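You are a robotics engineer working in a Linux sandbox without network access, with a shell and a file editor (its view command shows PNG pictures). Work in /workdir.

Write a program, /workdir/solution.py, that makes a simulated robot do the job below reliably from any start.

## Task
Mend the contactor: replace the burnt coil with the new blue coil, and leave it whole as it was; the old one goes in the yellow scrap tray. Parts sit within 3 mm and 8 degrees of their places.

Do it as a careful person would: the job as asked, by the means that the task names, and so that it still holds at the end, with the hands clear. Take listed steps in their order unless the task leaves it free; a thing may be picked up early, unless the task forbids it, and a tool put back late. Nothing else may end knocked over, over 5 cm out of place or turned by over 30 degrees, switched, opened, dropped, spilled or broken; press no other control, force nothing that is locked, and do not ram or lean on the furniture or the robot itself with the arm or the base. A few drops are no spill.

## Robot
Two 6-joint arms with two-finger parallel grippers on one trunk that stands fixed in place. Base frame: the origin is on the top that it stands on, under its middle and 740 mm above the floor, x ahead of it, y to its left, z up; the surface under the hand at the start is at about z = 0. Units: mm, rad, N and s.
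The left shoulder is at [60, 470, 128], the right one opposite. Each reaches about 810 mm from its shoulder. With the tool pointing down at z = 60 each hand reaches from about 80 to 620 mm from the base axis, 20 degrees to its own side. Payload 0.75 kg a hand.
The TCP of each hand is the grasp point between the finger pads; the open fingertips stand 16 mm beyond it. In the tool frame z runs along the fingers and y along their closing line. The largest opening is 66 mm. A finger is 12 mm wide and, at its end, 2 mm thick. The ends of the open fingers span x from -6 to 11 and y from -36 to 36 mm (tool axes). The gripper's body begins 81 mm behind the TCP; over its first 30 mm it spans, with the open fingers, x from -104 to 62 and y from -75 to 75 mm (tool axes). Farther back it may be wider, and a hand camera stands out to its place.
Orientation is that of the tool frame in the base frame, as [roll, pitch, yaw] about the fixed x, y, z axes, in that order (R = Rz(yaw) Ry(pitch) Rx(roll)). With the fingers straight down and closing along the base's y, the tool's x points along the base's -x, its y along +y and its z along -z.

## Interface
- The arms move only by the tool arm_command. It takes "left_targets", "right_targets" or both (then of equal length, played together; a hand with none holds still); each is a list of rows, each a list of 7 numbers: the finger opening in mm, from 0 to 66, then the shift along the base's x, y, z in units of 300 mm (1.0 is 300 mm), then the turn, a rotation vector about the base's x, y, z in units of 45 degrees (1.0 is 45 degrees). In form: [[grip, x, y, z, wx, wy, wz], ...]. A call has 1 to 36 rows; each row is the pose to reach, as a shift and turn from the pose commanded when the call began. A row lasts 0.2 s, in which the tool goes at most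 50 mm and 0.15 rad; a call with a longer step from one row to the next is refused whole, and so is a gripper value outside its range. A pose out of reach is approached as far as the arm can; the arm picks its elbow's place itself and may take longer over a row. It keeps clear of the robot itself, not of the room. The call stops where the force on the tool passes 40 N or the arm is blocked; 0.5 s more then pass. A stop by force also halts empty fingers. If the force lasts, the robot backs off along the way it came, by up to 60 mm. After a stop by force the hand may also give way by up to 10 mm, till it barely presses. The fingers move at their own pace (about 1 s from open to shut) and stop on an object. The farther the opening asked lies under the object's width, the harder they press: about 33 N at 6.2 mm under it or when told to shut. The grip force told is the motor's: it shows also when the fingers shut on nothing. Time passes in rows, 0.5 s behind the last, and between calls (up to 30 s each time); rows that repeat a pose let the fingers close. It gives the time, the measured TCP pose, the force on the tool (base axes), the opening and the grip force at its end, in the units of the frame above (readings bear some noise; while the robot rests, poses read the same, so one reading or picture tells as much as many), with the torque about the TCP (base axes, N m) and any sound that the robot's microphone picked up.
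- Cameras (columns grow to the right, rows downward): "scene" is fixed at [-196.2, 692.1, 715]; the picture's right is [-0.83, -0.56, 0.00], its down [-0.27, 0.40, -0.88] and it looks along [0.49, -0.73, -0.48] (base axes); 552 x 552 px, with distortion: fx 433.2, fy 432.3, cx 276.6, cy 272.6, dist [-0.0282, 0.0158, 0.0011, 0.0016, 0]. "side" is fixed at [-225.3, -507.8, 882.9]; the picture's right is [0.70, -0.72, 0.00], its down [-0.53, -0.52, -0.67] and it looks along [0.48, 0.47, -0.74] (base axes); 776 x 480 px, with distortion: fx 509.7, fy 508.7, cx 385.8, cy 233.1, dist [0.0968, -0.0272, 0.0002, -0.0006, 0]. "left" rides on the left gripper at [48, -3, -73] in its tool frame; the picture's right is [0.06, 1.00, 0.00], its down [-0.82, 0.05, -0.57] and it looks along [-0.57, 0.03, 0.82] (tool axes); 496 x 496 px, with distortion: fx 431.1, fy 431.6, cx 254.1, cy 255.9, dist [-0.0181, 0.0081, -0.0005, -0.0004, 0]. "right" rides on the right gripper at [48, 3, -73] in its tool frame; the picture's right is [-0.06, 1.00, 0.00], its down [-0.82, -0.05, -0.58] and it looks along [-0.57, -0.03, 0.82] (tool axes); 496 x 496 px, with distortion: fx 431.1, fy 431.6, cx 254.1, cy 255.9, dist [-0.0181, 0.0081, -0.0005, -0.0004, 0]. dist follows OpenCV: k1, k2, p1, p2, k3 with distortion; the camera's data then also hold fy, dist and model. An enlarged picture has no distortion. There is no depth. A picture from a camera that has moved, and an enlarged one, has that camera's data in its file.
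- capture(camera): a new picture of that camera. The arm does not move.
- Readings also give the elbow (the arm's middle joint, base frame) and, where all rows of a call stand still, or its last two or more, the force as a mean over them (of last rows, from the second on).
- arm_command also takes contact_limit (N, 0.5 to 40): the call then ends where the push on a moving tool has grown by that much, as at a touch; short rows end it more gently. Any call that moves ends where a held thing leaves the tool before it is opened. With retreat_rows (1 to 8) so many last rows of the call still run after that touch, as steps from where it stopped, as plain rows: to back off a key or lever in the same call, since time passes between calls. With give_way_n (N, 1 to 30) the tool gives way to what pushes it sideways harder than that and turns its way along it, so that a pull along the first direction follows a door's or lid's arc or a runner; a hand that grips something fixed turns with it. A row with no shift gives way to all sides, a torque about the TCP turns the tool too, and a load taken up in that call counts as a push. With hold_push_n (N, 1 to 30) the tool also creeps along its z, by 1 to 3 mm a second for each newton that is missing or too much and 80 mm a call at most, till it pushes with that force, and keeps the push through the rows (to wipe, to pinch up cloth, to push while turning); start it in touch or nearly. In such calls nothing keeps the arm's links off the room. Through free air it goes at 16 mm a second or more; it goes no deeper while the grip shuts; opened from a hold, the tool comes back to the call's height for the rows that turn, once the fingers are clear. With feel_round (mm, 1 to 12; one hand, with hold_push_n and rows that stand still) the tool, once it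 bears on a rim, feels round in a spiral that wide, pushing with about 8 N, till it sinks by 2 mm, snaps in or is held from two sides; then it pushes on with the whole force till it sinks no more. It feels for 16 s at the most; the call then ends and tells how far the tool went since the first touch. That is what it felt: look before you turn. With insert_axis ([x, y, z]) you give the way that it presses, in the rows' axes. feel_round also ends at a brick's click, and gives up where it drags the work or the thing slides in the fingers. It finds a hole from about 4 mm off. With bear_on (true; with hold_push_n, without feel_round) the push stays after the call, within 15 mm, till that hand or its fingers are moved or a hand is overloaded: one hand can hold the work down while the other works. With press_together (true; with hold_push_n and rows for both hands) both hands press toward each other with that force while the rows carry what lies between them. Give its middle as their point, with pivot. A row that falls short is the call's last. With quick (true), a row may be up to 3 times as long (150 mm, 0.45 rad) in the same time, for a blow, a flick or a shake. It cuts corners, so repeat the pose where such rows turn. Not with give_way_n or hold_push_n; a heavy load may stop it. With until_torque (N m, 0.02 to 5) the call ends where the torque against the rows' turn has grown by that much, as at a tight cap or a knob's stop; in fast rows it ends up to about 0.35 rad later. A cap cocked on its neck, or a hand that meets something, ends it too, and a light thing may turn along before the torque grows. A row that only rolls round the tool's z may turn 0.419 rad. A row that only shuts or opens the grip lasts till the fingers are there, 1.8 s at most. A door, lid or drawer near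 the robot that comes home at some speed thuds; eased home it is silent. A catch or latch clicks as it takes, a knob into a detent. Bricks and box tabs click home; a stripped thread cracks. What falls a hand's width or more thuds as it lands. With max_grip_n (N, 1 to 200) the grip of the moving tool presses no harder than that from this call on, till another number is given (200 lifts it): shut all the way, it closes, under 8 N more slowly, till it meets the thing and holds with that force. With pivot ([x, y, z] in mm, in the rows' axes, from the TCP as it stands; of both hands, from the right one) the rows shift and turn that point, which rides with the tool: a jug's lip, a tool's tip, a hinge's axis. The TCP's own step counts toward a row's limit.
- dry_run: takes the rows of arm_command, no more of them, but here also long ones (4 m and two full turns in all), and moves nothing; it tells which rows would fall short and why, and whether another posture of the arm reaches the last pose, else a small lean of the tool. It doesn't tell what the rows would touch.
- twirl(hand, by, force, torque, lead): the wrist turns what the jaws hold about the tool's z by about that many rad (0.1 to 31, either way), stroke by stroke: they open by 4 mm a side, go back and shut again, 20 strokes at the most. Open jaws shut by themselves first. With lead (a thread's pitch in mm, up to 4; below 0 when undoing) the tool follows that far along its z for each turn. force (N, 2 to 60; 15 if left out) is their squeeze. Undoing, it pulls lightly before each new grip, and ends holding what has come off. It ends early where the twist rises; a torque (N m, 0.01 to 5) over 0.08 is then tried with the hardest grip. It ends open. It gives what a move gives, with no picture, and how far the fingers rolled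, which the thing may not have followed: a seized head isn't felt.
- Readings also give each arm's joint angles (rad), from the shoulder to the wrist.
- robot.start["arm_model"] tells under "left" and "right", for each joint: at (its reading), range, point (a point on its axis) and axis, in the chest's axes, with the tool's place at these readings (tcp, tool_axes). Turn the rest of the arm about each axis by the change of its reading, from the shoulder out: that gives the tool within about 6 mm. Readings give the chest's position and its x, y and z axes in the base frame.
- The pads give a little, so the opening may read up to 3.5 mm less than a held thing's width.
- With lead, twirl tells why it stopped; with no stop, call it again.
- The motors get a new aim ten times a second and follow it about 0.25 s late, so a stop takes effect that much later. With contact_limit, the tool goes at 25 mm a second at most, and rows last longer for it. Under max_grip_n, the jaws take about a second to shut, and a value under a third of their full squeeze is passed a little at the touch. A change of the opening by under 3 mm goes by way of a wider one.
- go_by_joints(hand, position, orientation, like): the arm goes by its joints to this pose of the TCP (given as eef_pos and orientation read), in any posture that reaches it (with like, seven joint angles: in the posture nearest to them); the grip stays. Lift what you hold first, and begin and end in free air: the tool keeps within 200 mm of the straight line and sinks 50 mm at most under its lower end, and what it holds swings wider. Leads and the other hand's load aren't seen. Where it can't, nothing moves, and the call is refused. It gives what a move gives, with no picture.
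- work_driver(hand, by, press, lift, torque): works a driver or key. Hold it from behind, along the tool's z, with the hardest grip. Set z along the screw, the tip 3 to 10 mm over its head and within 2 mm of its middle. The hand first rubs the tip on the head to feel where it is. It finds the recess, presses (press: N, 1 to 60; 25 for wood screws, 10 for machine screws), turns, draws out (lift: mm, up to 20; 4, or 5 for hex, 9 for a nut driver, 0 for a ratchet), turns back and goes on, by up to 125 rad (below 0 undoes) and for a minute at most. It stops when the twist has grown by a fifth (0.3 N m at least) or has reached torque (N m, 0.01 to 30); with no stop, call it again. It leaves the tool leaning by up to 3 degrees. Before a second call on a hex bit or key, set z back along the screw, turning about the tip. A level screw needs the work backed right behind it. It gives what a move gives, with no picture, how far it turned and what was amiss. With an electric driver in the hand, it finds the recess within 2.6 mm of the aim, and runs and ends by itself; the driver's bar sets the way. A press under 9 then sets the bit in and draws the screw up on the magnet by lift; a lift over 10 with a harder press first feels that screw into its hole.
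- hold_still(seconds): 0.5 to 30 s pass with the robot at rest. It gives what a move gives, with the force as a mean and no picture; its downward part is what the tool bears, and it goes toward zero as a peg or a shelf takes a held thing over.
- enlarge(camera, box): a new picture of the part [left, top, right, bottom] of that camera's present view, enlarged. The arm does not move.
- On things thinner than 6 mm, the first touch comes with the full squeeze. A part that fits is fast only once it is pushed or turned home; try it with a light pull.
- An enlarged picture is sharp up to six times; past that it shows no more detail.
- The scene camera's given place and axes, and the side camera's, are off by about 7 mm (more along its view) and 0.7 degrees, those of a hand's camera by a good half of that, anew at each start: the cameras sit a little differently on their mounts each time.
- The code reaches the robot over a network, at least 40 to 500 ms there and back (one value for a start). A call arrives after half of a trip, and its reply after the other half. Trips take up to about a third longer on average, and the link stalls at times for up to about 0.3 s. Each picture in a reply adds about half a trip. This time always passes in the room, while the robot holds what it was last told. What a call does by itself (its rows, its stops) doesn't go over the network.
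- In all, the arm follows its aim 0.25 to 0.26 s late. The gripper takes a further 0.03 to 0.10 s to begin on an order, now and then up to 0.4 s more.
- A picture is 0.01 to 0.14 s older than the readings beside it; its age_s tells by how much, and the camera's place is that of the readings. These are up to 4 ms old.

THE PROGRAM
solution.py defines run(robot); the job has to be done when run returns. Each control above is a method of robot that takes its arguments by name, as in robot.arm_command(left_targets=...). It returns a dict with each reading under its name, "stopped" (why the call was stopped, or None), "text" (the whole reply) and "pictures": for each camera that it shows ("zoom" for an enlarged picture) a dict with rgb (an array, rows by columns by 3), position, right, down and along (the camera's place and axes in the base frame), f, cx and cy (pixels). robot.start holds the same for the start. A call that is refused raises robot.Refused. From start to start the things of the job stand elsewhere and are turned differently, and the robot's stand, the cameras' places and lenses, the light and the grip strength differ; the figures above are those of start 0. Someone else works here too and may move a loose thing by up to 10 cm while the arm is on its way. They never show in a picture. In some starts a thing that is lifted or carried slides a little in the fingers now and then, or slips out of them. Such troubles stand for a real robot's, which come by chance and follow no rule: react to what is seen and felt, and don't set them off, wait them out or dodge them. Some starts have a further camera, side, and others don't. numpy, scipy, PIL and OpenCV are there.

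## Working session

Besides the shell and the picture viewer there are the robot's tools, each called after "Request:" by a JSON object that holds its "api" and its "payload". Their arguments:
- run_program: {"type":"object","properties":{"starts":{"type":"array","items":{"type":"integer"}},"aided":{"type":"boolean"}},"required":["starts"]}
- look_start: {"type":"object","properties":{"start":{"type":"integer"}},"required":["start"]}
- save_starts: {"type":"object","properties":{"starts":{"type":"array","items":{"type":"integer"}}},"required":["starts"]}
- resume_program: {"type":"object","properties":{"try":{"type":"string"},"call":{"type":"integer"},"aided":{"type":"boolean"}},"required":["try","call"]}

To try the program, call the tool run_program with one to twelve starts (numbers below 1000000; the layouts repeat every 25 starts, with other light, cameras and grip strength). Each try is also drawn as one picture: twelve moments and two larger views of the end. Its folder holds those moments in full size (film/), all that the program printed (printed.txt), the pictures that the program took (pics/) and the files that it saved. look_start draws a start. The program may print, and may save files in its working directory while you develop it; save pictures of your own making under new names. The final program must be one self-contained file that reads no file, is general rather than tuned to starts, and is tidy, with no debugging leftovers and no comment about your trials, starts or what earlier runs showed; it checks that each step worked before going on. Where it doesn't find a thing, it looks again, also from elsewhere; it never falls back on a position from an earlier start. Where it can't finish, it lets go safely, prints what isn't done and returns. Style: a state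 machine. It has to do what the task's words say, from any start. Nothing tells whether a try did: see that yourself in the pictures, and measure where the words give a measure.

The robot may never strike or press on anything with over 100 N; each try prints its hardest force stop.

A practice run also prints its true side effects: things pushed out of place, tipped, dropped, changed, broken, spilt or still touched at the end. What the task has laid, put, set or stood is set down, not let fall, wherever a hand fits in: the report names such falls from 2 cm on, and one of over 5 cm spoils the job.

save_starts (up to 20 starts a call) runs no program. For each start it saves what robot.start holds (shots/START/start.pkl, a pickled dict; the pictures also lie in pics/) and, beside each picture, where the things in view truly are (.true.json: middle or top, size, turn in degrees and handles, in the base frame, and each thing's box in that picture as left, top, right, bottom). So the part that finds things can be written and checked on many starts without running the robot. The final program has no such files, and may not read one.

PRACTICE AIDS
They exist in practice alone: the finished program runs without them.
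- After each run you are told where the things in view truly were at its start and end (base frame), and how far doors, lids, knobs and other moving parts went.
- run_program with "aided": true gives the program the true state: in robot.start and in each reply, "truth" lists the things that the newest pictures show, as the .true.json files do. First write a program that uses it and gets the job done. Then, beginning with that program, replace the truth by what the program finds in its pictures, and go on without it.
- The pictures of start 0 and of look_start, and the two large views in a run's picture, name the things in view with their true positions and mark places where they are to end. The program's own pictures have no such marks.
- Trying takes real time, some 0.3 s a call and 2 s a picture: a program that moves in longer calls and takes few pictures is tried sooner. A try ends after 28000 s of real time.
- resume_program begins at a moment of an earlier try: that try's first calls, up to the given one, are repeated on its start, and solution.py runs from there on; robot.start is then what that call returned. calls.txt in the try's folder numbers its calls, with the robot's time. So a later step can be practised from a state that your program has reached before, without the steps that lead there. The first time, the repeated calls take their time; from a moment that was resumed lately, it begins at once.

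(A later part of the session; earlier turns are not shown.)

```bash
cd /workdir; cat src/f_job.py
```

```text
# ---------------------------------------------------------------- the job

HALF_TURN = level(yaw=math.pi)
TRAY_FLOOR = 4.0
SURVEY_POINTS = ((250, -70), (380, -300), (200, -290), (80, -190), (150, 10), (380, -90), (260, 100), (110, 130),
                 (260, -400), (380, 100), (200, 240))
MOST_SETBACKS = 10


class Thing:
    """A loose thing. Heights: `seat` and `entry` of its foot in the contactor, `grip` of the TCP over its foot."""

    def __init__(self, name, shape, size, kind, seat=None, entry=None, grip=None):
        self.name, self.shape, self.size, self.kind = name, shape, np.array(size, float), kind
        self.seat, self.entry, self.grip = seat, entry, grip
        self.pose = None
        self.flat = True        # false while it may lie askew or on top of something

    def doubt(self, shift, angle):
        if self.flat:
            return spread([shift, shift, 0.6], np.array([0.3, 0.3, angle]) * DEG)
        return spread(shift, angle * DEG)


class State(Enum):
    SURVEY = auto()
    AIM = auto()
    FIND = auto()
    GRASP = auto()
    LIFT = auto()
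    PARK = auto()
    SCRAP = auto()
    FIT = auto()
    CHECK = auto()
    RECOVER = auto()
    FINISH = auto()
    GIVE_UP = auto()
    END = auto()


class Job:
    def __init__(self, robot):
        self.robot = robot
        self.left, self.right = Arm(robot, 'left'), Arm(robot, 'right')
        self.room = Room()
        self.housing = housing_shape()
        self.cover = Thing('arc cover', cover_shape(), (112, 54, 24), 'pale', 78, 85.2, 22)
        self.armature = Thing('armature', armature_shape(), (101, 32, 24), 'red', 60, 75.5, 22)
        self.retainer = Thing('retainer', retainer_shape(), (52, 36, 9), 'pale', 46, 55, 18)
        self.burnt = Thing('burnt coil', coil_shape('burnt', 'steel'), (50, 44, 26), 'dark', 20, 55, 28.5)
        self.new = Thing('new coil', coil_shape('blue', 'brass'), (50, 44, 26), 'blue', 20, 55, 28.5)
        self.tray = Thing('scrap tray', tray_shape(), (130, 110, 30), 'yellow')
        self.stack = [self.burnt, self.retainer, self.armature, self.cover]
        self.things = self.stack + [self.new, self.tray]
        self.steps = [(self.cover, State.PARK), (self.armature, State.PARK), (self.retainer, State.PARK),
                      (self.burnt, State.SCRAP), (self.new, State.FIT), (self.retainer, State.FIT),
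                      (self.armature, State.FIT), (self.cover, State.FIT)]
        self.hand = self.right
        self.approach = None    # the pose of the tool in the frame of the part that it is to take
        self.blocked = []       # places at which a part did not get down to the bench
        self.setbacks = 0
        self.surveyed = False

    @property
    def part(self):
        return self.steps[0][0]

    @property
    def goal(self):
        return self.steps[0][1]

    def run(self):
        handlers = {State.SURVEY: self.survey, State.AIM: self.aim, State.FIND: self.find, State.GRASP: self.grasp,
                    State.LIFT: self.lift, State.PARK: self.park, State.SCRAP: self.scrap, State.FIT: self.fit,
                    State.CHECK: self.check, State.RECOVER: self.recover, State.FINISH: self.finish,
                    State.GIVE_UP: self.give_up}
        state = State.SURVEY
        while state is not State.END:
            try:
                state = handlers[state]()
            except (Setback, self.robot.Refused) as setback:
                print(f'{state.name}: {setback}')
                self.setbacks += 1
                if state is State.GIVE_UP:
                    return
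                state = State.RECOVER if self.setbacks <= MOST_SETBACKS else State.GIVE_UP

    # ---- looking

    def seat(self, part):
        return raised(self.room.housing, part.seat)

    def seated(self, but=None):
        return [(part.shape, self.seat(part)) for part in self.stack if part is not but]

    def contactor(self, but=None):
        return [(self.housing, self.room.housing)] + self.seated(but)

    def on_contactor(self, pose):
        return pose[2, 3] > 10 and outside(pose[:3, 3], self.room.housing, BODY) < 0

    def look(self, arm):
        """A picture from a hand's camera. It measures how the load is held and recalibrates on the contactor."""
        view = arm.look()
        if arm.load:
            self.measure_hold(arm, view)
            view.hide_box(arm.pose @ arm.hold, arm.load.size)
        if norm(view.eye - arm.landmark[:3, 3]) < 420:
            arm.sight(view, self.housing, arm.landmark, spread(0.2, 0.05 * DEG), self.seated(), True)
        if arm is self.right:
            self.room.housing = arm.landmark
            self.room.chart(view)
        return view

    def measure_hold(self, arm, view):
        tool = arm.pose
        for shift, angle in (([2, 0.7, 3], [1, 3, 1]), ([6, 1, 7], [2, 10, 2])):
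            doubt = spread(shift, np.array(angle) * DEG, tool[:3, :3])
            fit = locate(view, arm.load.shape, tool @ arm.hold, doubt, self.contactor())
            if fit.good:
                arm.hold = inv(tool) @ fit.pose
                return

    def see(self, arm, view, thing, shift, angle):
        """Measures a thing near where it was last; tells whether it is there."""
        prior = thing.pose
        if thing in self.stack:
            prior, shift, angle = self.seat(thing), 1.2, 1.5
        fit = arm.sight(view, thing.shape, prior, thing.doubt(shift, angle), self.contactor(thing))
        if fit:
            thing.pose = on_level(fit.pose, prior[2, 3]) if thing.flat else fit.pose
        return fit is not None

    def guesses(self, view, thing):
        """Poses at which a view may show a thing: on the bench, or fallen back on the contactor."""
        square = thing.size[0] < 1.3 * thing.size[1]
        for guess in patches(view, thing.kind, thing.size, 0):
            if self.room.leaflet_gap(guess[None, :3, 3])[0] > 0 and outside(guess[:3, 3], self.room.housing, BODY) > 8:
                yield from [guess, guess @ level(yaw=math.pi / 2)][:1 + square]
        if not thing.flat:
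            for height in np.arange(thing.seat, thing.entry + 6, 5):
                yield raised(self.room.housing, height)

    def spot(self, arm, view, thing):
        """Finds a thing anywhere in a view; tells whether it did."""
        fits = [arm.sight(view, thing.shape, guess, thing.doubt(5, 6), self.contactor(thing), learn=False)
                for guess in self.guesses(view, thing)]
        fits = [fit for fit in fits if fit and fit.support > 0.7 and fit.count > 0.3 * len(thing.shape.points)]
        if not fits:
            return False
        pose = max(fits, key=lambda fit: fit.support).pose
        if thing.pose is not None and abs(wrap(yaw_of(pose) - yaw_of(thing.pose))) > math.pi / 2:
            pose = pose @ HALF_TURN
        thing.flat |= pose[2, 3] < 3 and tilt_of(pose) < 3 * DEG
        thing.pose = on_level(pose, 0) if thing.flat else pose
        return True

    def use(self, arm):
        """Makes this the working hand, and gets the other out of its way."""
        if arm is not self.hand:
            self.rest(self.hand)
        self.hand = arm

    def rest(self, arm):
        self.room.travel(arm, downward(arm.shoulder[0] + 250, 0.85 * arm.shoulder[1], 230, 0))

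    def overlook(self, point, height=290):
        """A view of a point on the bench from whichever hand gets there, or None."""
        for arm in (self.right, self.left):
            pose = self.room.viewpoint(arm, np.r_[point, 0], height, 24 * DEG)
            if pose is not None:
                self.use(arm)
                self.room.travel(arm, pose)
                return self.look(arm)
        return None

    def leads(self, thing):
        """Points of the bench worth a look: where the thing was, where fixed cameras hint, and all over."""
        last = [] if thing.pose is None else [thing.pose[:2, 3]]
        yield from last * 2
        for camera in [name for name in ('scene', 'side') if name in self.robot.start['pictures']]:
            view = View(self.robot.capture(camera=camera)['pictures'][camera])
            for guess in patches(view, thing.kind, thing.size, 0, 2):
                if self.room.leaflet_gap(guess[None, :3, 3])[0] > -20:
                    yield guess[:2, 3]
        yield from sorted(SURVEY_POINTS, key=lambda point: sum(norm(point - place) for place in last))

    def search(self, thing):
        for count, point in enumerate(self.leads(thing)):
            view = self.overlook(point, 290 if count else 220)
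            if view and self.spot(self.hand, view, thing):
                return
        raise Setback(f'cannot find the {thing.name}')

    def find_contactor(self):
        arm, whole = self.right, self.housing
        for part in self.stack:
            whole = whole.joined(part.shape, part.seat)
        for point in SURVEY_POINTS:
            pose = self.room.viewpoint(arm, np.r_[point, 50], 270, 26 * DEG)
            if pose is None:
                continue
            self.room.travel(arm, pose)
            view = arm.look()
            for guess in patches(view, 'pale', self.cover.size, self.cover.seat, 5):
                facing = guess[:2, 0] @ (arm.shoulder[:2] - guess[:2, 3]) > 0
                arm.set_landmark(guess if facing else guess @ HALF_TURN, 15, 8)
                if arm.sight(view, whole, arm.landmark, spread(0.2, 0.05 * DEG), (), True):
                    self.room.housing = arm.landmark
                    return
        raise Setback('cannot find the contactor')

    # ---- planning

    def grasps(self, part, pose, arms, leans=(0,)):
        """The ways to take a part that lies at a pose, as (room to spare, arm, tool pose)."""
        for arm, flip, lean in itertools.product(arms, (np.eye(4), HALF_TURN), leans):
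            tips = pose @ flip @ frame(turn([0, lean * DEG, 0]), (0, 0, part.grip - FINGERTIP + abs(lean) / 12))
            tool = tips @ DOWN @ frame(pos=(-3, 0, -FINGERTIP))
            yield self.room.margin_to_work(arm, tool, not self.on_contactor(pose)), arm, tool

    def choose_grasp(self, part):
        """The right hand upright and the part's own way round if that has room, else whatever has most."""
        upright = list(self.grasps(part, part.pose, [self.right]))
        if part is self.new:
            upright.sort(key=lambda way: abs(way[1].wrist_roll(way[2])) - min(way[0], 25) / 8)
        options = upright + sorted(self.grasps(part, part.pose, [self.left]), key=lambda way: -way[0])
        options.append(max(self.grasps(part, part.pose, [self.right, self.left], (0, -12, 12, -24, 24)),
                           key=lambda way: way[0]))
        spare, arm, tool = next((way for way in options if way[0] >= -2), options[-1])
        if spare < -14:
            raise Setback(f'no hand can reach the {part.name}')
        return arm, inv(part.pose) @ tool

    def handy(self, arm, approach):
        """Whether a part that is taken this way can go straight into the contactor."""
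        return arm is self.right and approach[2, 2] < -math.cos(9 * DEG) and norm(approach[:2, 3]) < 12

    def places(self, part, rim):
        """Poses on bare bench with a rim round the part and the fingers, as (cost, pose), the cheapest first."""
        taken = self.blocked + [(self.room.housing, HOUSING[:2] / 2)]
        taken += [(thing.pose, np.maximum(thing.size[:2] / 2, (0, 42))) for thing in self.things
                  if thing is not part and thing not in self.stack]
        points, found = MAP[::4, ::4], []
        distance = np.linalg.norm(points - self.room.housing[:2, 3], axis=2)
        reached = np.linalg.norm(points - self.right.shoulder[:2], axis=2) < LONGEST_REACH - 15
        for swing in (0, -45, 45, 90):
            yaw = yaw_of(self.room.housing) + swing * DEG
            room = self.room.open_places(np.array([part.size[0] / 2, 39]) + rim, yaw, taken)[::4, ::4]
            cost, usable = distance + abs(swing) - 3 * np.minimum(room, 12), reached & (room > 0)
            found += [(price, point, yaw) for price, point in zip(cost[usable], points[usable])]
        for price, point, yaw in sorted(found, key=lambda place: place[0]):
            yield price, level(*point, 0, yaw)

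    def choose_place(self, arm):
        """A place for the load, from where the right hand can take it up again with ease."""
        part, best, least = arm.load, None, np.inf
        for rim, needed in ((11, 3), (4, -2)):
            for cost, pose in self.places(part, rim):
                if cost > least or norm(pose[:2, 3] - arm.shoulder[:2]) > LONGEST_REACH:
                    continue
                again = [way[0] for way in self.grasps(part, pose, [self.right])]
                for pose in (pose, pose @ HALF_TURN)[:1 + (part is self.new)]:
                    tool = pose @ inv(arm.hold)
                    spare = min(self.room.margin_to_work(arm, tool), max(again) if part is self.new else again[0])
                    total = cost + 2 * max(20 - spare, 0) + 8 * abs(arm.wrist_roll(tool) - arm.wrist_roll(arm.pose))
                    if spare > needed and total < least:
                        best, least = pose, total
            if best is not None:
                return best
        raise Setback(f'no bare place for the {part.name}')

    def choose_place_in_tray(self, arm):
        def ease(pose):
            tool = pose @ inv(arm.hold)
            return (min(self.room.margin_to_work(arm, tool), 15) - 0.4 * norm(pose[:2, 3] - self.tray.pose[:2, 3])
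                    - 4 * abs(arm.wrist_roll(tool) - arm.wrist_roll(arm.pose)))
        return max((raised(self.tray.pose @ level(*shift, 0, yaw * DEG), TRAY_FLOOR)
                    for shift in itertools.product((-16, 0, 16), (-8, 0, 8)) for yaw in range(0, 360, 30)), key=ease)

    # ---- handling

    def align(self, arm, height, tolerance, tries):
        """Brings the load over the middle of the contactor, looking after each move."""
        for _ in range(tries):
            arm.move(raised(self.room.housing, height) @ inv(arm.hold), 10)
            self.look(arm)
            error = gap(arm.pose @ arm.hold, raised(self.room.housing, height))
            if max(norm(error[:2]), abs(error[2]) / 3, 40 * norm(error[3:])) < tolerance:
                return

    def set_down(self, arm, place):
        """Lowers the load onto a flat place and lets go of it; tells whether it got down there."""
        arm.move(raised(place, 36) @ inv(arm.hold), 12)
        self.look(arm)
        arm.follow(arm.line(arm.pose, raised(place, 8) @ inv(arm.hold), 5), contact_limit=16)
        for _ in range(2):
            arm.press(3, 1.6)
            if (arm.pose @ arm.hold)[2, 3] > place[2, 3] + 5:
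                self.look(arm)
            if (arm.pose @ arm.hold)[2, 3] < place[2, 3] + 5:
                part = arm.load
                arm.let_go(min(part.size[1] + 14, OPEN))
                part.pose, part.flat = on_level(part.pose, place[2, 3]), True
                return True
        return False

    def depth_left(self, arm):
        self.look(arm)
        return (arm.pose @ arm.hold)[2, 3] - arm.load.seat

    def enter(self, arm):
        """Works the load past the rim at its entry; tells whether it is in."""
        part = arm.load
        rim = part.entry - part.seat - 2.5
        arm.move(raised(self.room.housing, part.entry - 5) @ inv(arm.hold), 5)
        for _ in range(4):
            if self.depth_left(arm) < rim:
                return tilt_of(arm.pose @ arm.hold) < 4 * DEG
            arm.press(3, 1.2, self.seat(part) @ inv(arm.hold))
        if self.depth_left(arm) > rim and part.size[0] < 60:
            arm.press(8, 0.4, feel_round=4)
        return self.depth_left(arm) < rim

    def press_home(self, arm):
        """Presses the load down to its seat, where the cover has to snap in; tells whether it got there."""
        left = (arm.pose @ arm.hold)[2, 3] - arm.load.seat
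        for force in (5, 10, 18):
            arm.press(force, 1.6 + max(left, 0) / 14)
            left = self.depth_left(arm)
            if left < 1.5 and (arm.load is not self.cover or 'snap' in arm.sounds):
                return True
        return False

    def restack(self, parts):
        self.stack = parts
        self.room.top = max([HOUSING[2]] + [part.seat + part.size[2] for part in parts])

    # ---- states

    def survey(self):
        """Finds the contactor, the leaflet behind it, the tray, the new coil and the free bench."""
        self.rest(self.left)
        self.find_contactor()
        middle = self.room.housing[:3, 3]
        self.room.travel(self.right, self.room.housing @ frame(pos=(110, 0, 185)) @ DOWN)
        self.look(self.right)
        for side in (0, -100, 60):
            self.room.travel(self.right, downward(middle[0] - 40, middle[1] + side, 230, 0))
            if self.room.find_leaflet(self.look(self.right)):
                break
        self.left.set_landmark(self.room.housing, 2, 0.5)
        for point in SURVEY_POINTS[1:5]:
            view = self.overlook(point)
            for thing in (self.tray, self.new):
                if view and thing.pose is None:
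                    self.spot(self.hand, view, thing)
        for thing in (self.tray, self.new):
            if thing.pose is None:
                self.search(thing)
        ways = self.grasps(self.new, self.new.pose, [self.right])
        if all(self.room.margin_to_work(arm, tool, False) < 3 for _, arm, tool in ways):
            self.steps.insert(0, (self.new, State.PARK))
        self.surveyed = True
        return State.AIM

    def aim(self):
        """Begins a step; measures the tray while the hand is still empty."""
        if not self.steps:
            return State.FINISH
        if self.goal is not State.SCRAP:
            return State.FIND
        for _ in range(3):
            view = self.overlook(self.tray.pose[:2, 3], 200)
            if view and self.see(self.hand, view, self.tray, 8, 4):
                return State.FIND
            if not (view and self.spot(self.hand, view, self.tray)):
                self.search(self.tray)
        raise Setback('cannot get a close look at the tray')

    def find(self):
        """Brings a hand over the step's part and measures where that is."""
        part = self.part
        if part in self.stack:
            part.pose = self.seat(part)
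        for _ in range(3):
            arm, self.approach = self.choose_grasp(part)
            self.use(arm)
            self.room.travel(arm, raised(part.pose @ self.approach @ frame(pos=(30, 0, 0)), 65))
            view = self.look(arm)
            if self.see(arm, view, part, 6, 5):
                return State.GRASP
            if part in self.stack:
                raise Setback(f'cannot make out the {part.name} in the contactor')
            if not self.spot(arm, view, part):
                self.search(part)
        raise Setback(f'cannot get a close look at the {part.name}')

    def grasp(self):
        arm, part = self.hand, self.part
        hover = part.size[2] - part.grip + FINGERTIP + 12
        for height, tolerance in ((hover, 3.0), (0, 1.6)):
            for _ in range(4):
                target = raised(part.pose @ self.approach, height)
                if height:
                    arm.move(target, 15)
                elif arm.follow(arm.line(arm.pose, target, 5), contact_limit=20):
                    raise Setback(f'the fingers met something at the {part.name}')
                arm.settle(target, tolerance, 2)
                if not self.see(arm, self.look(arm), part, 2, 2):
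                    raise Setback(f'the {part.name} is no longer under the hand')
                if miss(arm.pose, raised(part.pose @ self.approach, height)) < tolerance + 0.6:
                    break
        arm.set_fingers(0)
        if abs(arm.reading('opening') + 1 - part.size[1]) > 4:
            raise Setback(f'the fingers did not get the {part.name}')
        arm.load, arm.hold = part, inv(self.approach)
        arm.hold[[0, 2], 3] = (inv(arm.pose) @ part.pose)[[0, 2], 3]
        return State.LIFT

    def lift(self):
        """Lifts the part straight off; if it is held badly for the contactor, it is to be taken anew."""
        arm, part = self.hand, self.part
        self.restack([other for other in self.stack if other is not part])
        if self.on_contactor(part.pose):
            arm.move(raised(arm.pose, max(part.entry - part.pose[2, 3], 0) + 8), 4)
        else:
            arm.move(raised(arm.pose, 25), 6)
        self.look(arm)
        if arm.hold[0, 0] < 0:
            arm.hold = arm.hold @ HALF_TURN
        return State.PARK if self.goal is State.FIT and not self.handy(arm, inv(arm.hold)) else self.goal

    def park(self):
        arm, part = self.hand, self.part
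        for _ in range(3):
            place = self.choose_place(arm)
            self.room.travel(arm, place @ inv(arm.hold))
            if self.set_down(arm, place):
                return State.CHECK if self.goal is State.PARK else State.AIM
            self.blocked.append((place, part.size[:2] / 2))
        raise Setback(f'something is in the way of the {part.name}')

    def scrap(self):
        arm, tray = self.hand, self.tray
        place = self.choose_place_in_tray(arm)
        self.room.travel(arm, raised(place, CRUISE) @ inv(arm.hold))
        if self.look(arm).overlap(tray.kind, tray.pose, tray.size) < 0.6:
            raise Setback('the tray is no longer under the hand')
        if not self.set_down(arm, place):
            raise Setback('the burnt coil does not get down into the tray')
        return State.CHECK

    def fit(self):
        arm, part = self.hand, self.part
        self.room.travel(arm, self.seat(part) @ inv(arm.hold))
        self.look(arm)
        for _ in range(3):
            self.align(arm, part.entry + 18, 2.5, 2)
            self.align(arm, part.entry + 5, 1.0, 4)
            arm.sounds = ''
            if self.enter(arm) and self.press_home(arm):
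                arm.let_go()
                part.flat = True
                self.restack(self.stack + [part])
                return State.CHECK
        raise Setback(f'the {part.name} does not go in')

    def check(self):
        """Looks whether the part is where the step was to bring it."""
        arm, part = self.hand, self.part
        over = downward(*part.pose[:2, 3], part.pose[2, 3] + part.size[2] + 65, heading_of(arm.pose))
        self.room.travel(arm, over @ frame(pos=(35, 0, 0)))
        view = self.look(arm)
        if not self.see(arm, view, part, 3, 3):
            self.restack([other for other in self.stack if other is not part])
            part.flat = False
            raise Setback(f'the {part.name} is not where it was put')
        if self.goal is State.FIT and norm(part.pose[:2, 3] - self.room.housing[:2, 3]) > 1.8:
            raise Setback(f'the {part.name} sits off its place')
        view.hide_box(part.pose, part.size)
        if self.goal is State.SCRAP and view.overlap(self.tray.kind, self.tray.pose, self.tray.size) < 0.6:
            raise Setback('the burnt coil is not in the tray')
        self.steps.pop(0)
        self.setbacks = 0
        return State.AIM

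    def recover(self):
        arm = self.hand
        if not self.surveyed:
            return State.SURVEY
        if arm.load:
            return State.PARK
        arm.let_go()
        if self.steps and not self.part.flat:
            self.search(self.part)
        return State.AIM

    def finish(self):
        self.rest(self.right)
        print('The contactor is mended and the burnt coil lies in the scrap tray.')
        return State.END

    def give_up(self):
        print('Not done: ' + ', '.join(f'{goal.name.lower()} the {part.name}' for part, goal in self.steps))
        if self.hand.load:
            for _ in range(2):
                self.hand.press(3, 6.0)
        self.hand.let_go()
        self.rest(self.hand)
        return State.END


def run(robot):
    Job(robot).run()
```

```bash
cd /workdir; cat dev/trace.py dev/drop.py; ls tools; cat tools/sub.py tools/rep.py tools/show.py tools/lib.py tools/ins.py
```

```text
# ==== development tracing (not part of the final program)
import pickle as _pk, time as _tm, traceback as _tb, sys as _sys
np.set_printoptions(precision=1, suppress=True, linewidth=200)
_L = dict(views=[], fits=[], lines=[]); _J = [None]; _T = [0, None]
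def _say(*a): _L['lines'].append(f'{_T[0]:6.1f} ' + ' '.join(str(x) for x in a))
def _f(p): return f'({p[0,3]:.1f} {p[1,3]:.1f} {p[2,3]:.1f} y{yaw_of(p)/DEG:.1f} t{min(tilt_of(p),math.pi-tilt_of(p))/DEG:.1f})'
def _name(shape):
    j = _J[0]
    for k, v in (vars(j).items() if j else ()):
        if v is shape or getattr(v, 'shape', None) is shape: return k
    return 'whole' if len(shape.boxes) else 'fingers'
_vi = View.__init__
def _vinit(self, pic):
    _vi(self, pic); self.n = len(_L['views'])
    _L['views'].append(dict(jpg=cv2.imencode('.jpg', self.rgb, [1, 97])[1], focal=self.focal, centre=self.centre, truth=_T[1], t=_T[0]))
View.__init__ = _vinit
_loc = locate
def locate(view, shape, prior, cov, others=(), **k):
    f = _loc(view, shape, prior, cov, others, **k)
    if f.count:
        g = gap(prior, f.pose)
        _L['fits'].append(dict(n=view.n, name=_name(shape), cam=view.pose.copy(), pose=f.pose, prior=prior, cov=cov, sup=f.support, count=f.count,
                               free=np.packbits(view.free), others=[(_name(s), p) for s, p in others]))
        _say(f'   v{view.n} {_name(shape)} {f.support:.2f}/{f.count}', _f(f.pose), f'd {norm(g[:3]):.1f} {norm(g[3:])/DEG:.1f} m{g@np.linalg.solve(cov,g):.0f}')
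    return f
_cmd = Arm.command
def _command(self, steps, **o):
    try: return _cmd(self, steps, **o)
    finally:
        _T[0] = self.reply['t']
        _say(f' {self.side[0]} #{_N[0]} {'cmd'} n{len(steps)} g{self.grip:.0f}', _f(self.pose), f"o{self.reading('opening'):.1f} F", np.array(self.reading('ft_force')),
             ' '.join(f'{k[:4]}={v}' for k, v in o.items() if k != 'insert_axis'), (self.reply['stopped'] or '')[:150],
             ' | '.join(l for l in self.reply['text'].split('\n') if not l.startswith(('left_', 'right_', 'chest', 't:', 'stopped', 'truth')))[:260])
Arm.command = _command
def _wrap(name):
    fn = getattr(Job, name)
    def w(self, *a):
        _J[0] = self; _say('==', name.upper(), self.steps[0][0].name if self.steps else '')
        try: return fn(self, *a)
        except Exception as e: _say('!!', repr(e)); raise
    setattr(Job, name, w)
for _s in State:
    if hasattr(Job, _s.name.lower()): _wrap(_s.name.lower())
_N = [0]
class _Robot:
    def __init__(s, r): s.r = r; s.start = r.start; s.Refused = r.Refused
    def __getattr__(s, k):
        def call(**a):
            _N[0] += 1; r = getattr(s.r, k)(**a)
            if 'truth' in r:
                if k == 'capture':
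                    for t in r['truth']:
                        if 'centre' in t and any(w in t['name'] for w in ('coil', 'arc', 'armat', 'tray')):
                            key = t['name']; val = (t['centre'], t['yaw'], t.get('tilt'))
                            if _TR.get(key) != val: _TR[key] = val; _say('      TRUE', key, *val)
                _T[1] = r['truth']
            return r
        return call
_TR = {}
_run = run
def run(robot):
    t0 = _tm.process_time()
    try: _run(_Robot(robot))
    except Exception: print(_tb.format_exc()[-900:]); _say(_tb.format_exc())
    j = _J[0]
    if j: _L['room'] = dict(vars(j.room)); _say('offsets', j.right.state[:6] / DEG, j.left.state[:6] / DEG)
    _say('cpu', round(_tm.process_time() - t0), 'pictures', len(_L['views']))
    open('trace.txt', 'w').write('\n'.join(_L['lines'])); _pk.dump(_L, open('log.pkl', 'wb'))


# ==== practice only: lets a part fall on the way, to try the recovery
_DROP = dict(rng=None, armed=None, p=0.5, left=3)
_cmd2 = Arm.command
def _dropping(self, steps, **o):
    d = _DROP
    if d['rng'] is None: d['rng'] = np.random.default_rng(int(abs(self.robot.start['right_ft_force'][0] * 977 + self.robot.start['right_eef_pos'][0] * 1310)))
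    if not self.load: d['armed'] = None
    elif d['armed'] is None:
        d['armed'] = d['rng'].uniform(15, 260) if d['left'] and d['rng'].random() < d['p'] else 1e9
    if self.load and not o:
        way = np.cumsum([norm(b[:3] - a[:3]) for a, b in zip([np.zeros(6)] + list(steps), steps)])
        if way[-1] > d['armed']:
            k = int((way > d['armed']).argmax()); d['left'] -= 1; d['armed'] = 1e9
            steps = list(steps) + [steps[-1]] * 2
            rows = [[float(v) for v in (self.grip if i < k else 66, *s[:3] / 300, *s[3:] / (45 * DEG))] for i, s in enumerate(steps[:k + 4])]
            self.reply = self.robot.arm_command(**{f'{self.side}_targets': rows})
            _say('DROP', self.load.name, _f(self.pose @ self.hold))
            if 'thud' in self.reply['text']: _say('thud')
            self.slack[:] = 0
            _cmd2(self, [np.array([0, 0, 25., 0, 0, 0])] * 2) if False else None
            lost, self.load = self.load, None; self.grip = 66
            lost.pose, lost.flat = self.pose @ self.hold, False
            raise Setback(f'the {lost.name} slipped out of the fingers')
        d['armed'] -= way[-1]
    return _cmd2(self, steps, **o)
Arm.command = _dropping
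MOST_SETBACKS = 3
ba.py
crop.py
draw.py
fing.py
fric.py
hold.py
ins.py
kin.py
kin2.py
lib.py
m2.py
map.py
mont.py
plan.py
rep.py
show.py
sub.py
summ.py
t1.py
t2.py
t3.py
t4.py
t5.py
t6.py
tags.py
def sub(path, old, new, cnt=1):
    s=open(path).read(); assert s.count(old)>=1, (path, old[:70]); open(path,'w').write(s.replace(old,new,cnt))
def between(path, start, end, new):
    s=open(path).read(); i=s.index(start); j=s.index(end,i) if end else len(s); open(path,'w').write(s[:i]+new+s[j:])
A,B,C,D,E,F=[f'/workdir/src/{n}.py' for n in 'a_geom b_shapes c_vision d_arm e_room f_job'.split()]
import sys,glob,re
for d in sorted(glob.glob(f'/workdir/runs/{sys.argv[1]}*'),key=lambda x:(x.split('/')[-1][:3],int(x.split('start')[1]))):
    try: L=open(d+'/trace.txt').read().split('\n')
    except Exception: print(d,'no trace'); continue
    fits=[(m[1],float(m[2]),int(m[3]),float(m[4])) for l in L if (m:=re.search(r'v\d+ (\w+) ([\d.]+)/(\d+).* m(\d+)',l))]
    low={}
    for n,s,c,m in fits:
        if c>=40 and s<0.66: low[n]=low.get(n,0)+1
    print(d.split('/')[-1],L[-1].strip(),'feel',sum('feel=' in l for l in L),'left',sum(' l #' in l for l in L),'low',low)
    st=''
    for l in L:
        if '==' in l: st=l.split('== ')[1]
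        if '!!' in l or ('heard' in l and not re.search('heard: (pop|snap)$',l.strip())) or ('stopped' in l and 'feel=' not in l): print('    ',st,'|',re.sub(r'\s+',' ',l)[:230])
from lib import *
# show.py run cols scale n[:name] ...
SH=dict(housing=housing_shape(),cover=cover_shape(),armature=armature_shape(),retainer=retainer_shape(),burnt=coil_shape('burnt','steel'),new=coil_shape('blue','brass'),tray=tray_shape())
def load(run): return pickle.load(open(glob.glob(f'/workdir/runs/{run}')[0]+'/log.pkl','rb'))
def view(L,n,f=None):
    d=L['views'][n]; F=[x for x in L['fits'] if x['n']==n]; f=f or (F[-1] if F else None); T=f['cam'] if f else np.eye(4)
    v=View(dict(rgb=cv2.imdecode(d['jpg'],1),f=d['focal'][0],fy=d['focal'][1],cx=d['centre'][0],cy=d['centre'][1],right=T[:3,0],down=T[:3,1],along=T[:3,2],position=T[:3,3]))
    if f: v.free=np.unpackbits(f['free'])[:v.free.size].reshape(v.free.shape).copy()
    return v
if __name__=='__main__':
    ims=[]
    for a in sys.argv[3:]:
        if 'start' in a: L=load(a); continue
        n,_,name=a.partition(':'); n=int(n); F=[x for x in L['fits'] if x['n']==n and x['name']==name]
        f=max(F,key=lambda x:x['sup']*x['count']) if F else None; v=view(L,n,f)
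        ims.append(draw(V,v,[(SH[name],f['pose'])] if f else [],float(sys.argv[2]),0.75,text=f"{a} "+(f"{f['sup']:.2f}/{f['count']}" if f else '')))
    cv2.imwrite('/workdir/view/a.png',mont(ims,int(sys.argv[1])))
import sys,pickle,time,re,glob,json,types
sys.path[:0]=['/workdir/tools']
V=types.ModuleType('V')
for f in sorted(glob.glob('/workdir/src/*.py')): exec(compile(open(f).read(),f,'exec'),V.__dict__)
globals().update({k:v for k,v in V.__dict__.items() if not k.startswith('__')})
from mont import mont
from draw import draw
np.set_printoptions(precision=2,suppress=True,linewidth=200)
def pose(r,h): return frame(Rotation.from_euler('xyz',r[h+'_orientation']).as_matrix(),r[h+'_eef_pos'])
def truths(s):
    T={}
    for f in glob.glob(f'/workdir/shots/{s%25}/pics/*.true.json'):
        for t in json.load(open(f))['things']:
            if 'centre' in t and not ('leaflet' in t['name'] and t['centre'][1]>250): T[t['name']]=t
    return T
KC=dict(bench=(0,120,0),dark=(60,60,60),pale=(255,255,255),red=(0,0,255),blue=(255,0,0),yellow=(0,255,255))
def kimg(v):
    im=np.zeros(v.rgb.shape,np.uint8); im[:]=(200,0,200)
    for k,c in KC.items(): im[v.kinds()[k]]=c
    im[v.free==0]=0; return im
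from lib import *
# per insertion: the load's offset from the housing after each move
for d in sorted(glob.glob(f'/workdir/runs/{sys.argv[1]}*')):
    out=None; H=None; print(d.split('/')[-1]); pend=None
    for l in open(d+'/trace.txt').read().split('\n')+['== x']:
        if '== ' in l:
            if out: print(out,f'{t-t0:.0f}s')
            out=None
            if '== FIT' in l: name={'new':'new','ret':'retainer','arm':'armature','arc':'cover'}[l.split('FIT ')[1][:3]]; out=f'  {name[:3]}:'; t0=float(l[:6])
        elif out and (m:=re.search(r' [rl] #\d+ (\w+)',l)): t=float(l[:6]); kind='F' if 'feel=' in l else 'P'+re.search(r'hold=(\d+)',l)[1] if 'hold=' in l else ''
        elif out and (m:=re.search(r'v\d+ (\w+) ([\d.]+)/\d+ \((\S+) (\S+) (\S+) y(\S+) t(\S+)\)',l)):
            v=[float(x) for x in m.groups()[1:]]
            if m[1]==name: pend=v
            elif m[1]=='housing' and pend:
                if pend[3]<float(sys.argv[2] if len(sys.argv)>2 else 99) and pend[3]<dict(new=55,retainer=55,armature=75.5,cover=85.2)[name]+12:
                    out+=f' {kind}[{pend[1]-v[1]:.1f} {pend[2]-v[2]:.1f} {pend[3]-v[3]:.0f}'+(f' t{pend[5]:.0f}' if pend[5]>1.5 else '')+']'
                pend=None
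```

```bash
cd /workdir; for s in 38 40 41 43 44 45; do echo == $s; cat runs/014_start$s/printed.txt | head -20; grep -n -E "DROP|TRUE" runs/014_start$s/trace.txt | head -30; done; ls runs/014_start45
```

```text
== 38
PARK: the new coil slipped out of the fingers
FIT: the new coil slipped out of the fingers
FIT: the new coil slipped out of the fingers
The contactor is mended and the burnt coil lies in the scrap tray.
6:   5.7       TRUE new blue coil [101.0, -61.0, 13.0] 16.0 0
7:   5.7       TRUE white coil retainer [250.0, -70.0, 51.0] -90.0 0
8:   5.7       TRUE grey arc cover [250.0, -70.0, 90.0] -90.0 0
9:   5.7       TRUE burnt coil [250.0, -70.0, 33.0] -90.0 0
10:   5.7       TRUE yellow scrap tray [267.0, -281.0, 15.0] -124.0 0
13:   9.4       TRUE red armature [250.0, -70.0, 72.0] -90.0 0
47:  42.5       TRUE new blue coil [100.0, -64.0, 33.0] 16.0 1
52:  45.5 DROP new coil (158.8 53.0 98.5 y-91.1 t2.3)
59:  52.3       TRUE new blue coil [143.0, 12.0, 13.0] 63.0 0
105:  77.5       TRUE new blue coil [142.0, 11.0, 34.0] 63.0 1
113:  85.8       TRUE new blue coil [106.0, -96.0, 49.0] 90.0 1
124:  96.9       TRUE new blue coil [106.0, -97.0, 13.0] 90.0 0
142: 108.5       TRUE grey arc cover [249.0, -70.0, 99.0] -90.0 1
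148: 115.1       TRUE grey arc cover [367.0, -66.0, 50.0] -90.0 1
158: 125.3       TRUE grey arc cover [366.0, -66.0, 12.0] -90.0 0
184: 142.4       TRUE red armature [250.0, -70.0, 92.0] -90.0 0
192: 149.7       TRUE red armature [135.0, 2.0, 47.0] -90.0 0
203: 161.6       TRUE red armature [136.0, 2.0, 12.0] -89.0 0
223: 173.1       TRUE white coil retainer [249.0, -72.0, 61.0] -90.0 1
224: 173.1       TRUE burnt coil [249.0, -70.0, 33.0] -90.0 0
231: 179.1       TRUE white coil retainer [245.0, 61.0, 33.0] -90.0 1
242: 190.8       TRUE white coil retainer [247.0, 63.0, 5.0] -90.0 0
266: 211.1       TRUE burnt coil [249.0, -71.0, 69.0] -90.0 1
273: 217.7       TRUE burnt coil [268.0, -285.0, 65.0] -123.0 0
277: 219.1       TRUE burnt coil [267.0, -284.0, 55.0] -124.0 0
287: 229.4       TRUE burnt coil [269.0, -284.0, 17.0] -123.0 0
305: 242.9       TRUE new blue coil [107.0, -99.0, 32.0] 90.0 1
309: 244.7 DROP new coil (201.2 -78.3 110.0 y-90.7 t1.0)
315: 250.1       TRUE new blue coil [109.0, -89.0, 13.0] 87.0 0
343: 265.6       TRUE new blue coil [109.0, -93.0, 33.0] 87.0 1
== 40
FIT: the new coil slipped out of the fingers
FIT: the retainer slipped out of the fingers
FIT: the retainer slipped out of the fingers
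The contactor is mended and the burnt coil lies in the scrap tray.
6:   5.5       TRUE new blue coil [152.0, 4.0, 13.0] -86.0 0
7:   5.5       TRUE white coil retainer [250.0, -70.0, 51.0] -90.0 0
8:   5.5       TRUE grey arc cover [250.0, -70.0, 90.0] -90.0 0
9:   5.5       TRUE burnt coil [250.0, -70.0, 33.0] -90.0 0
10:   5.5       TRUE yellow scrap tray [267.0, -311.0, 15.0] -102.0 0
22:  20.1       TRUE red armature [250.0, -70.0, 72.0] -90.0 0
44:  35.9       TRUE grey arc cover [250.0, -70.0, 100.0] -90.0 1
50:  42.1       TRUE grey arc cover [363.0, -72.0, 48.0] -90.0 0
60:  52.4       TRUE grey arc cover [362.0, -71.0, 12.0] -90.0 0
79:  63.8       TRUE red armature [250.0, -70.0, 89.0] -90.0 1
87:  70.7       TRUE red armature [133.0, -188.0, 49.0] -90.0 0
98:  82.4       TRUE red armature [133.0, -189.0, 12.0] -90.0 0
118:  94.0       TRUE white coil retainer [250.0, -70.0, 65.0] -90.0 0
126: 100.5       TRUE white coil retainer [113.0, -89.0, 42.0] -90.0 1
137: 112.3       TRUE white coil retainer [112.0, -90.0, 5.0] -90.0 0
159: 128.3       TRUE burnt coil [250.0, -70.0, 70.0] -90.0 0
166: 134.5       TRUE burnt coil [268.0, -312.0, 64.0] -102.0 0
170: 135.8       TRUE burnt coil [269.0, -311.0, 54.0] -102.0 1
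180: 145.2       TRUE burnt coil [268.0, -311.0, 17.0] -102.0 0
199: 157.4       TRUE new blue coil [150.0, 2.0, 30.0] -86.0 1
204: 160.0 DROP new coil (215.9 -41.6 105.4 y-88.5 t0.6)
211: 165.0       TRUE new blue coil [150.0, 5.0, 13.0] -86.0 0
241: 180.1       TRUE new blue coil [149.0, 3.0, 30.0] -86.0 1
247: 184.7       TRUE new blue coil [252.0, -71.0, 118.0] -90.0 0
251: 186.8       TRUE new blue coil [251.0, -70.0, 93.0] -90.0 0
255: 188.3       TRUE new blue coil [250.0, -71.0, 73.0] -90.0 1
259: 190.0       TRUE new blue coil [250.0, -69.0, 65.0] -90.0 2
263: 195.0       TRUE new blue coil [250.0, -70.0, 33.0] -90.0 0
271: 201.6       TRUE new blue coil [250.0, -69.0, 33.0] -90.0 0
287: 212.2       TRUE white coil retainer [112.0, -90.0, 27.0] -90.0 0
== 41
PARK: the armature slipped out of the fingers
RECOVER: cannot find the armature
RECOVER: cannot find the armature
RECOVER: cannot find the armature
Not done: park the armature, park the retainer, scrap the burnt coil, fit the new coil, fit the retainer, fit the armature, fit the arc cover
6:   6.9       TRUE new blue coil [148.0, -111.0, 13.0] 143.0 0
7:   6.9       TRUE white coil retainer [250.0, -120.0, 51.0] -90.0 0
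8:   6.9       TRUE red armature [250.0, -120.0, 72.0] -90.0 0
9:   6.9       TRUE grey arc cover [250.0, -120.0, 90.0] -90.0 0
10:   6.9       TRUE burnt coil [250.0, -120.0, 33.0] -90.0 0
11:   6.9       TRUE yellow scrap tray [145.0, -253.0, 15.0] -123.0 0
43:  40.0       TRUE grey arc cover [250.0, -119.0, 100.0] -90.0 0
50:  47.2       TRUE grey arc cover [366.0, -122.0, 46.0] -89.0 0
60:  58.6       TRUE grey arc cover [369.0, -122.0, 12.0] -89.0 0
81:  74.1       TRUE red armature [251.0, -119.0, 89.0] -90.0 1
86:  77.4 DROP armature (211.0 26.4 87.1 y-91.3 t1.3)
93:  84.7       TRUE red armature [178.0, 21.0, 12.0] -157.0 180
== 43
PARK: the arc cover slipped out of the fingers
PARK: the arc cover slipped out of the fingers
FIND: cannot get a close look at the arc cover
FIND: cannot find the arc cover
Not done: park the arc cover, park the armature, park the retainer, scrap the burnt coil, fit the new coil, fit the retainer, fit the armature, fit the arc cover
7:   7.8       TRUE new blue coil [238.0, 76.0, 13.0] -6.0 0
8:   7.8       TRUE white coil retainer [250.0, -70.0, 51.0] -90.0 0
9:   7.8       TRUE red armature [250.0, -70.0, 72.0] -90.0 0
10:   7.8       TRUE grey arc cover [250.0, -70.0, 90.0] -90.0 0
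11:   7.8       TRUE burnt coil [250.0, -70.0, 33.0] -90.0 0
12:   7.8       TRUE yellow scrap tray [246.0, -267.0, 15.0] -69.0 0
51:  52.8       TRUE new blue coil [237.0, 77.0, 31.0] -6.0 1
58:  61.7       TRUE new blue coil [146.0, 57.0, 47.0] 90.0 3
69:  71.8       TRUE new blue coil [147.0, 56.0, 13.0] 89.0 0
91:  90.2       TRUE grey arc cover [250.0, -70.0, 99.0] -90.0 1
95:  92.6 DROP arc cover (332.8 -83.9 106.3 y-89.8 t1.6)
101:  97.8       TRUE grey arc cover [265.0, -70.0, 96.0] -86.0 5
129: 118.4       TRUE grey arc cover [266.0, -70.0, 103.0] -86.0 4
133: 121.0 DROP arc cover (349.7 -90.1 99.0 y-89.8 t1.4)
139: 126.2       TRUE grey arc cover [372.0, -59.0, 12.0] -52.0 180
== 44
PARK: the arc cover slipped out of the fingers
PARK: the arc cover slipped out of the fingers
PARK: the arc cover slipped out of the fingers
The contactor is mended and the burnt coil lies in the scrap tray.
8:   9.9       TRUE new blue coil [322.0, 28.0, 13.0] -26.0 0
9:   9.9       TRUE white coil retainer [250.0, -70.0, 51.0] -90.0 0
10:   9.9       TRUE grey arc cover [250.0, -70.0, 90.0] -90.0 0
11:   9.9       TRUE burnt coil [250.0, -70.0, 33.0] -90.0 0
12:   9.9       TRUE yellow scrap tray [265.0, -266.0, 15.0] -85.0 0
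15:  14.3       TRUE red armature [250.0, -70.0, 72.0] -90.0 0
58:  70.4       TRUE grey arc cover [249.0, -70.0, 103.0] -90.0 0
63:  75.8 DROP arc cover (349.2 -88.9 103.6 y-89.2 t0.5)
70:  81.9       TRUE grey arc cover [352.0, -86.0, 12.0] -97.0 0
93: 102.2       TRUE grey arc cover [351.0, -88.0, 29.0] -97.0 1
99: 108.2 DROP arc cover (350.8 -92.4 42.0 y-89.4 t1.0)
107: 118.1       TRUE grey arc cover [353.0, -96.0, 12.0] -93.0 0
136: 144.3       TRUE grey arc cover [351.0, -95.0, 34.0] -93.0 0
142: 150.0 DROP arc cover (350.1 -89.4 66.1 y-89.6 t1.0)
150: 157.7       TRUE grey arc cover [355.0, -94.0, 12.0] -89.0 0
174: 178.5       TRUE grey arc cover [356.0, -95.0, 30.0] -89.0 1
181: 185.7       TRUE grey arc cover [354.0, -94.0, 55.0] -90.0 1
191: 199.8       TRUE grey arc cover [352.0, -95.0, 12.0] -90.0 0
211: 217.1       TRUE red armature [250.0, -70.0, 89.0] -90.0 1
218: 225.2       TRUE red armature [143.0, 1.0, 48.0] -90.0 1
229: 240.0       TRUE red armature [144.0, -3.0, 12.0] -90.0 0
249: 255.7       TRUE white coil retainer [250.0, -70.0, 62.0] -90.0 1
250: 255.7       TRUE burnt coil [251.0, -70.0, 33.0] -90.0 0
258: 264.3       TRUE white coil retainer [143.0, -181.0, 42.0] -90.0 0
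269: 278.6       TRUE white coil retainer [143.0, -181.0, 5.0] -90.0 0
295: 302.8       TRUE burnt coil [251.0, -69.0, 70.0] -90.0 0
302: 310.1       TRUE burnt coil [265.0, -266.0, 65.0] -115.0 1
306: 312.7       TRUE burnt coil [265.0, -266.0, 54.0] -116.0 1
316: 325.3       TRUE burnt coil [266.0, -266.0, 17.0] -115.0 0
334: 342.1       TRUE new blue coil [322.0, 27.0, 32.0] -26.0 1
== 45
PARK: the arc cover slipped out of the fingers
PARK: the arc cover slipped out of the fingers
SCRAP: the burnt coil slipped out of the fingers
The contactor is mended and the burnt coil lies in the scrap tray.
7:   7.0       TRUE new blue coil [113.0, -78.0, 13.0] 61.0 0
8:   7.0       TRUE white coil retainer [250.0, -120.0, 51.0] -90.0 0
9:   7.0       TRUE grey arc cover [250.0, -120.0, 90.0] -90.0 0
10:   7.0       TRUE burnt coil [250.0, -120.0, 33.0] -90.0 0
11:   7.0       TRUE yellow scrap tray [298.0, -316.0, 15.0] -67.0 0
23:  25.7       TRUE red armature [250.0, -120.0, 72.0] -90.0 0
43:  43.9       TRUE grey arc cover [249.0, -121.0, 102.0] -90.0 0
47:  46.9 DROP arc cover (342.7 -119.6 105.2 y-90.3 t0.1)
53:  53.2       TRUE grey arc cover [255.0, -132.0, 93.0] -91.0 5
83:  78.3       TRUE grey arc cover [256.0, -132.0, 101.0] -91.0 4
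88:  83.7 DROP arc cover (359.7 -120.1 38.2 y-90.0 t0.2)
95:  91.7       TRUE grey arc cover [364.0, -118.0, 12.0] -90.0 0
120: 111.2       TRUE grey arc cover [365.0, -118.0, 33.0] -90.0 1
126: 117.9       TRUE grey arc cover [361.0, -118.0, 54.0] -90.0 1
136: 131.6       TRUE grey arc cover [363.0, -115.0, 12.0] -90.0 0
157: 148.0       TRUE red armature [250.0, -120.0, 91.0] -90.0 1
164: 155.4       TRUE red armature [251.0, 32.0, 49.0] -90.0 0
174: 169.2       TRUE red armature [251.0, 32.0, 12.0] -90.0 0
194: 185.4       TRUE white coil retainer [251.0, -119.0, 62.0] -90.0 0
195: 185.4       TRUE burnt coil [251.0, -120.0, 33.0] -90.0 0
203: 193.2       TRUE white coil retainer [111.0, -167.0, 41.0] -90.0 0
213: 207.0       TRUE white coil retainer [113.0, -167.0, 5.0] -90.0 0
238: 231.5       TRUE burnt coil [251.0, -119.0, 70.0] -90.0 0
243: 234.7 DROP burnt coil (291.1 -317.3 58.2 y-126.9 t0.4)
249: 242.0       TRUE burnt coil [233.0, -223.0, 15.0] -117.0 176
400: 341.7       TRUE new blue coil [113.0, -78.0, 32.0] 61.0 1
406: 349.4       TRUE new blue coil [299.0, -317.0, 61.0] 23.0 1
409: 351.4       TRUE new blue coil [301.0, -316.0, 54.0] 23.0 1
418: 363.7       TRUE new blue coil [298.0, -319.0, 17.0] 23.0 0
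455: 410.3       TRUE new blue coil [298.0, -319.0, 41.0] 23.0 0
calls.txt
film
film.png
log.pkl
pics
printed.txt
solution.py
trace.txt
```

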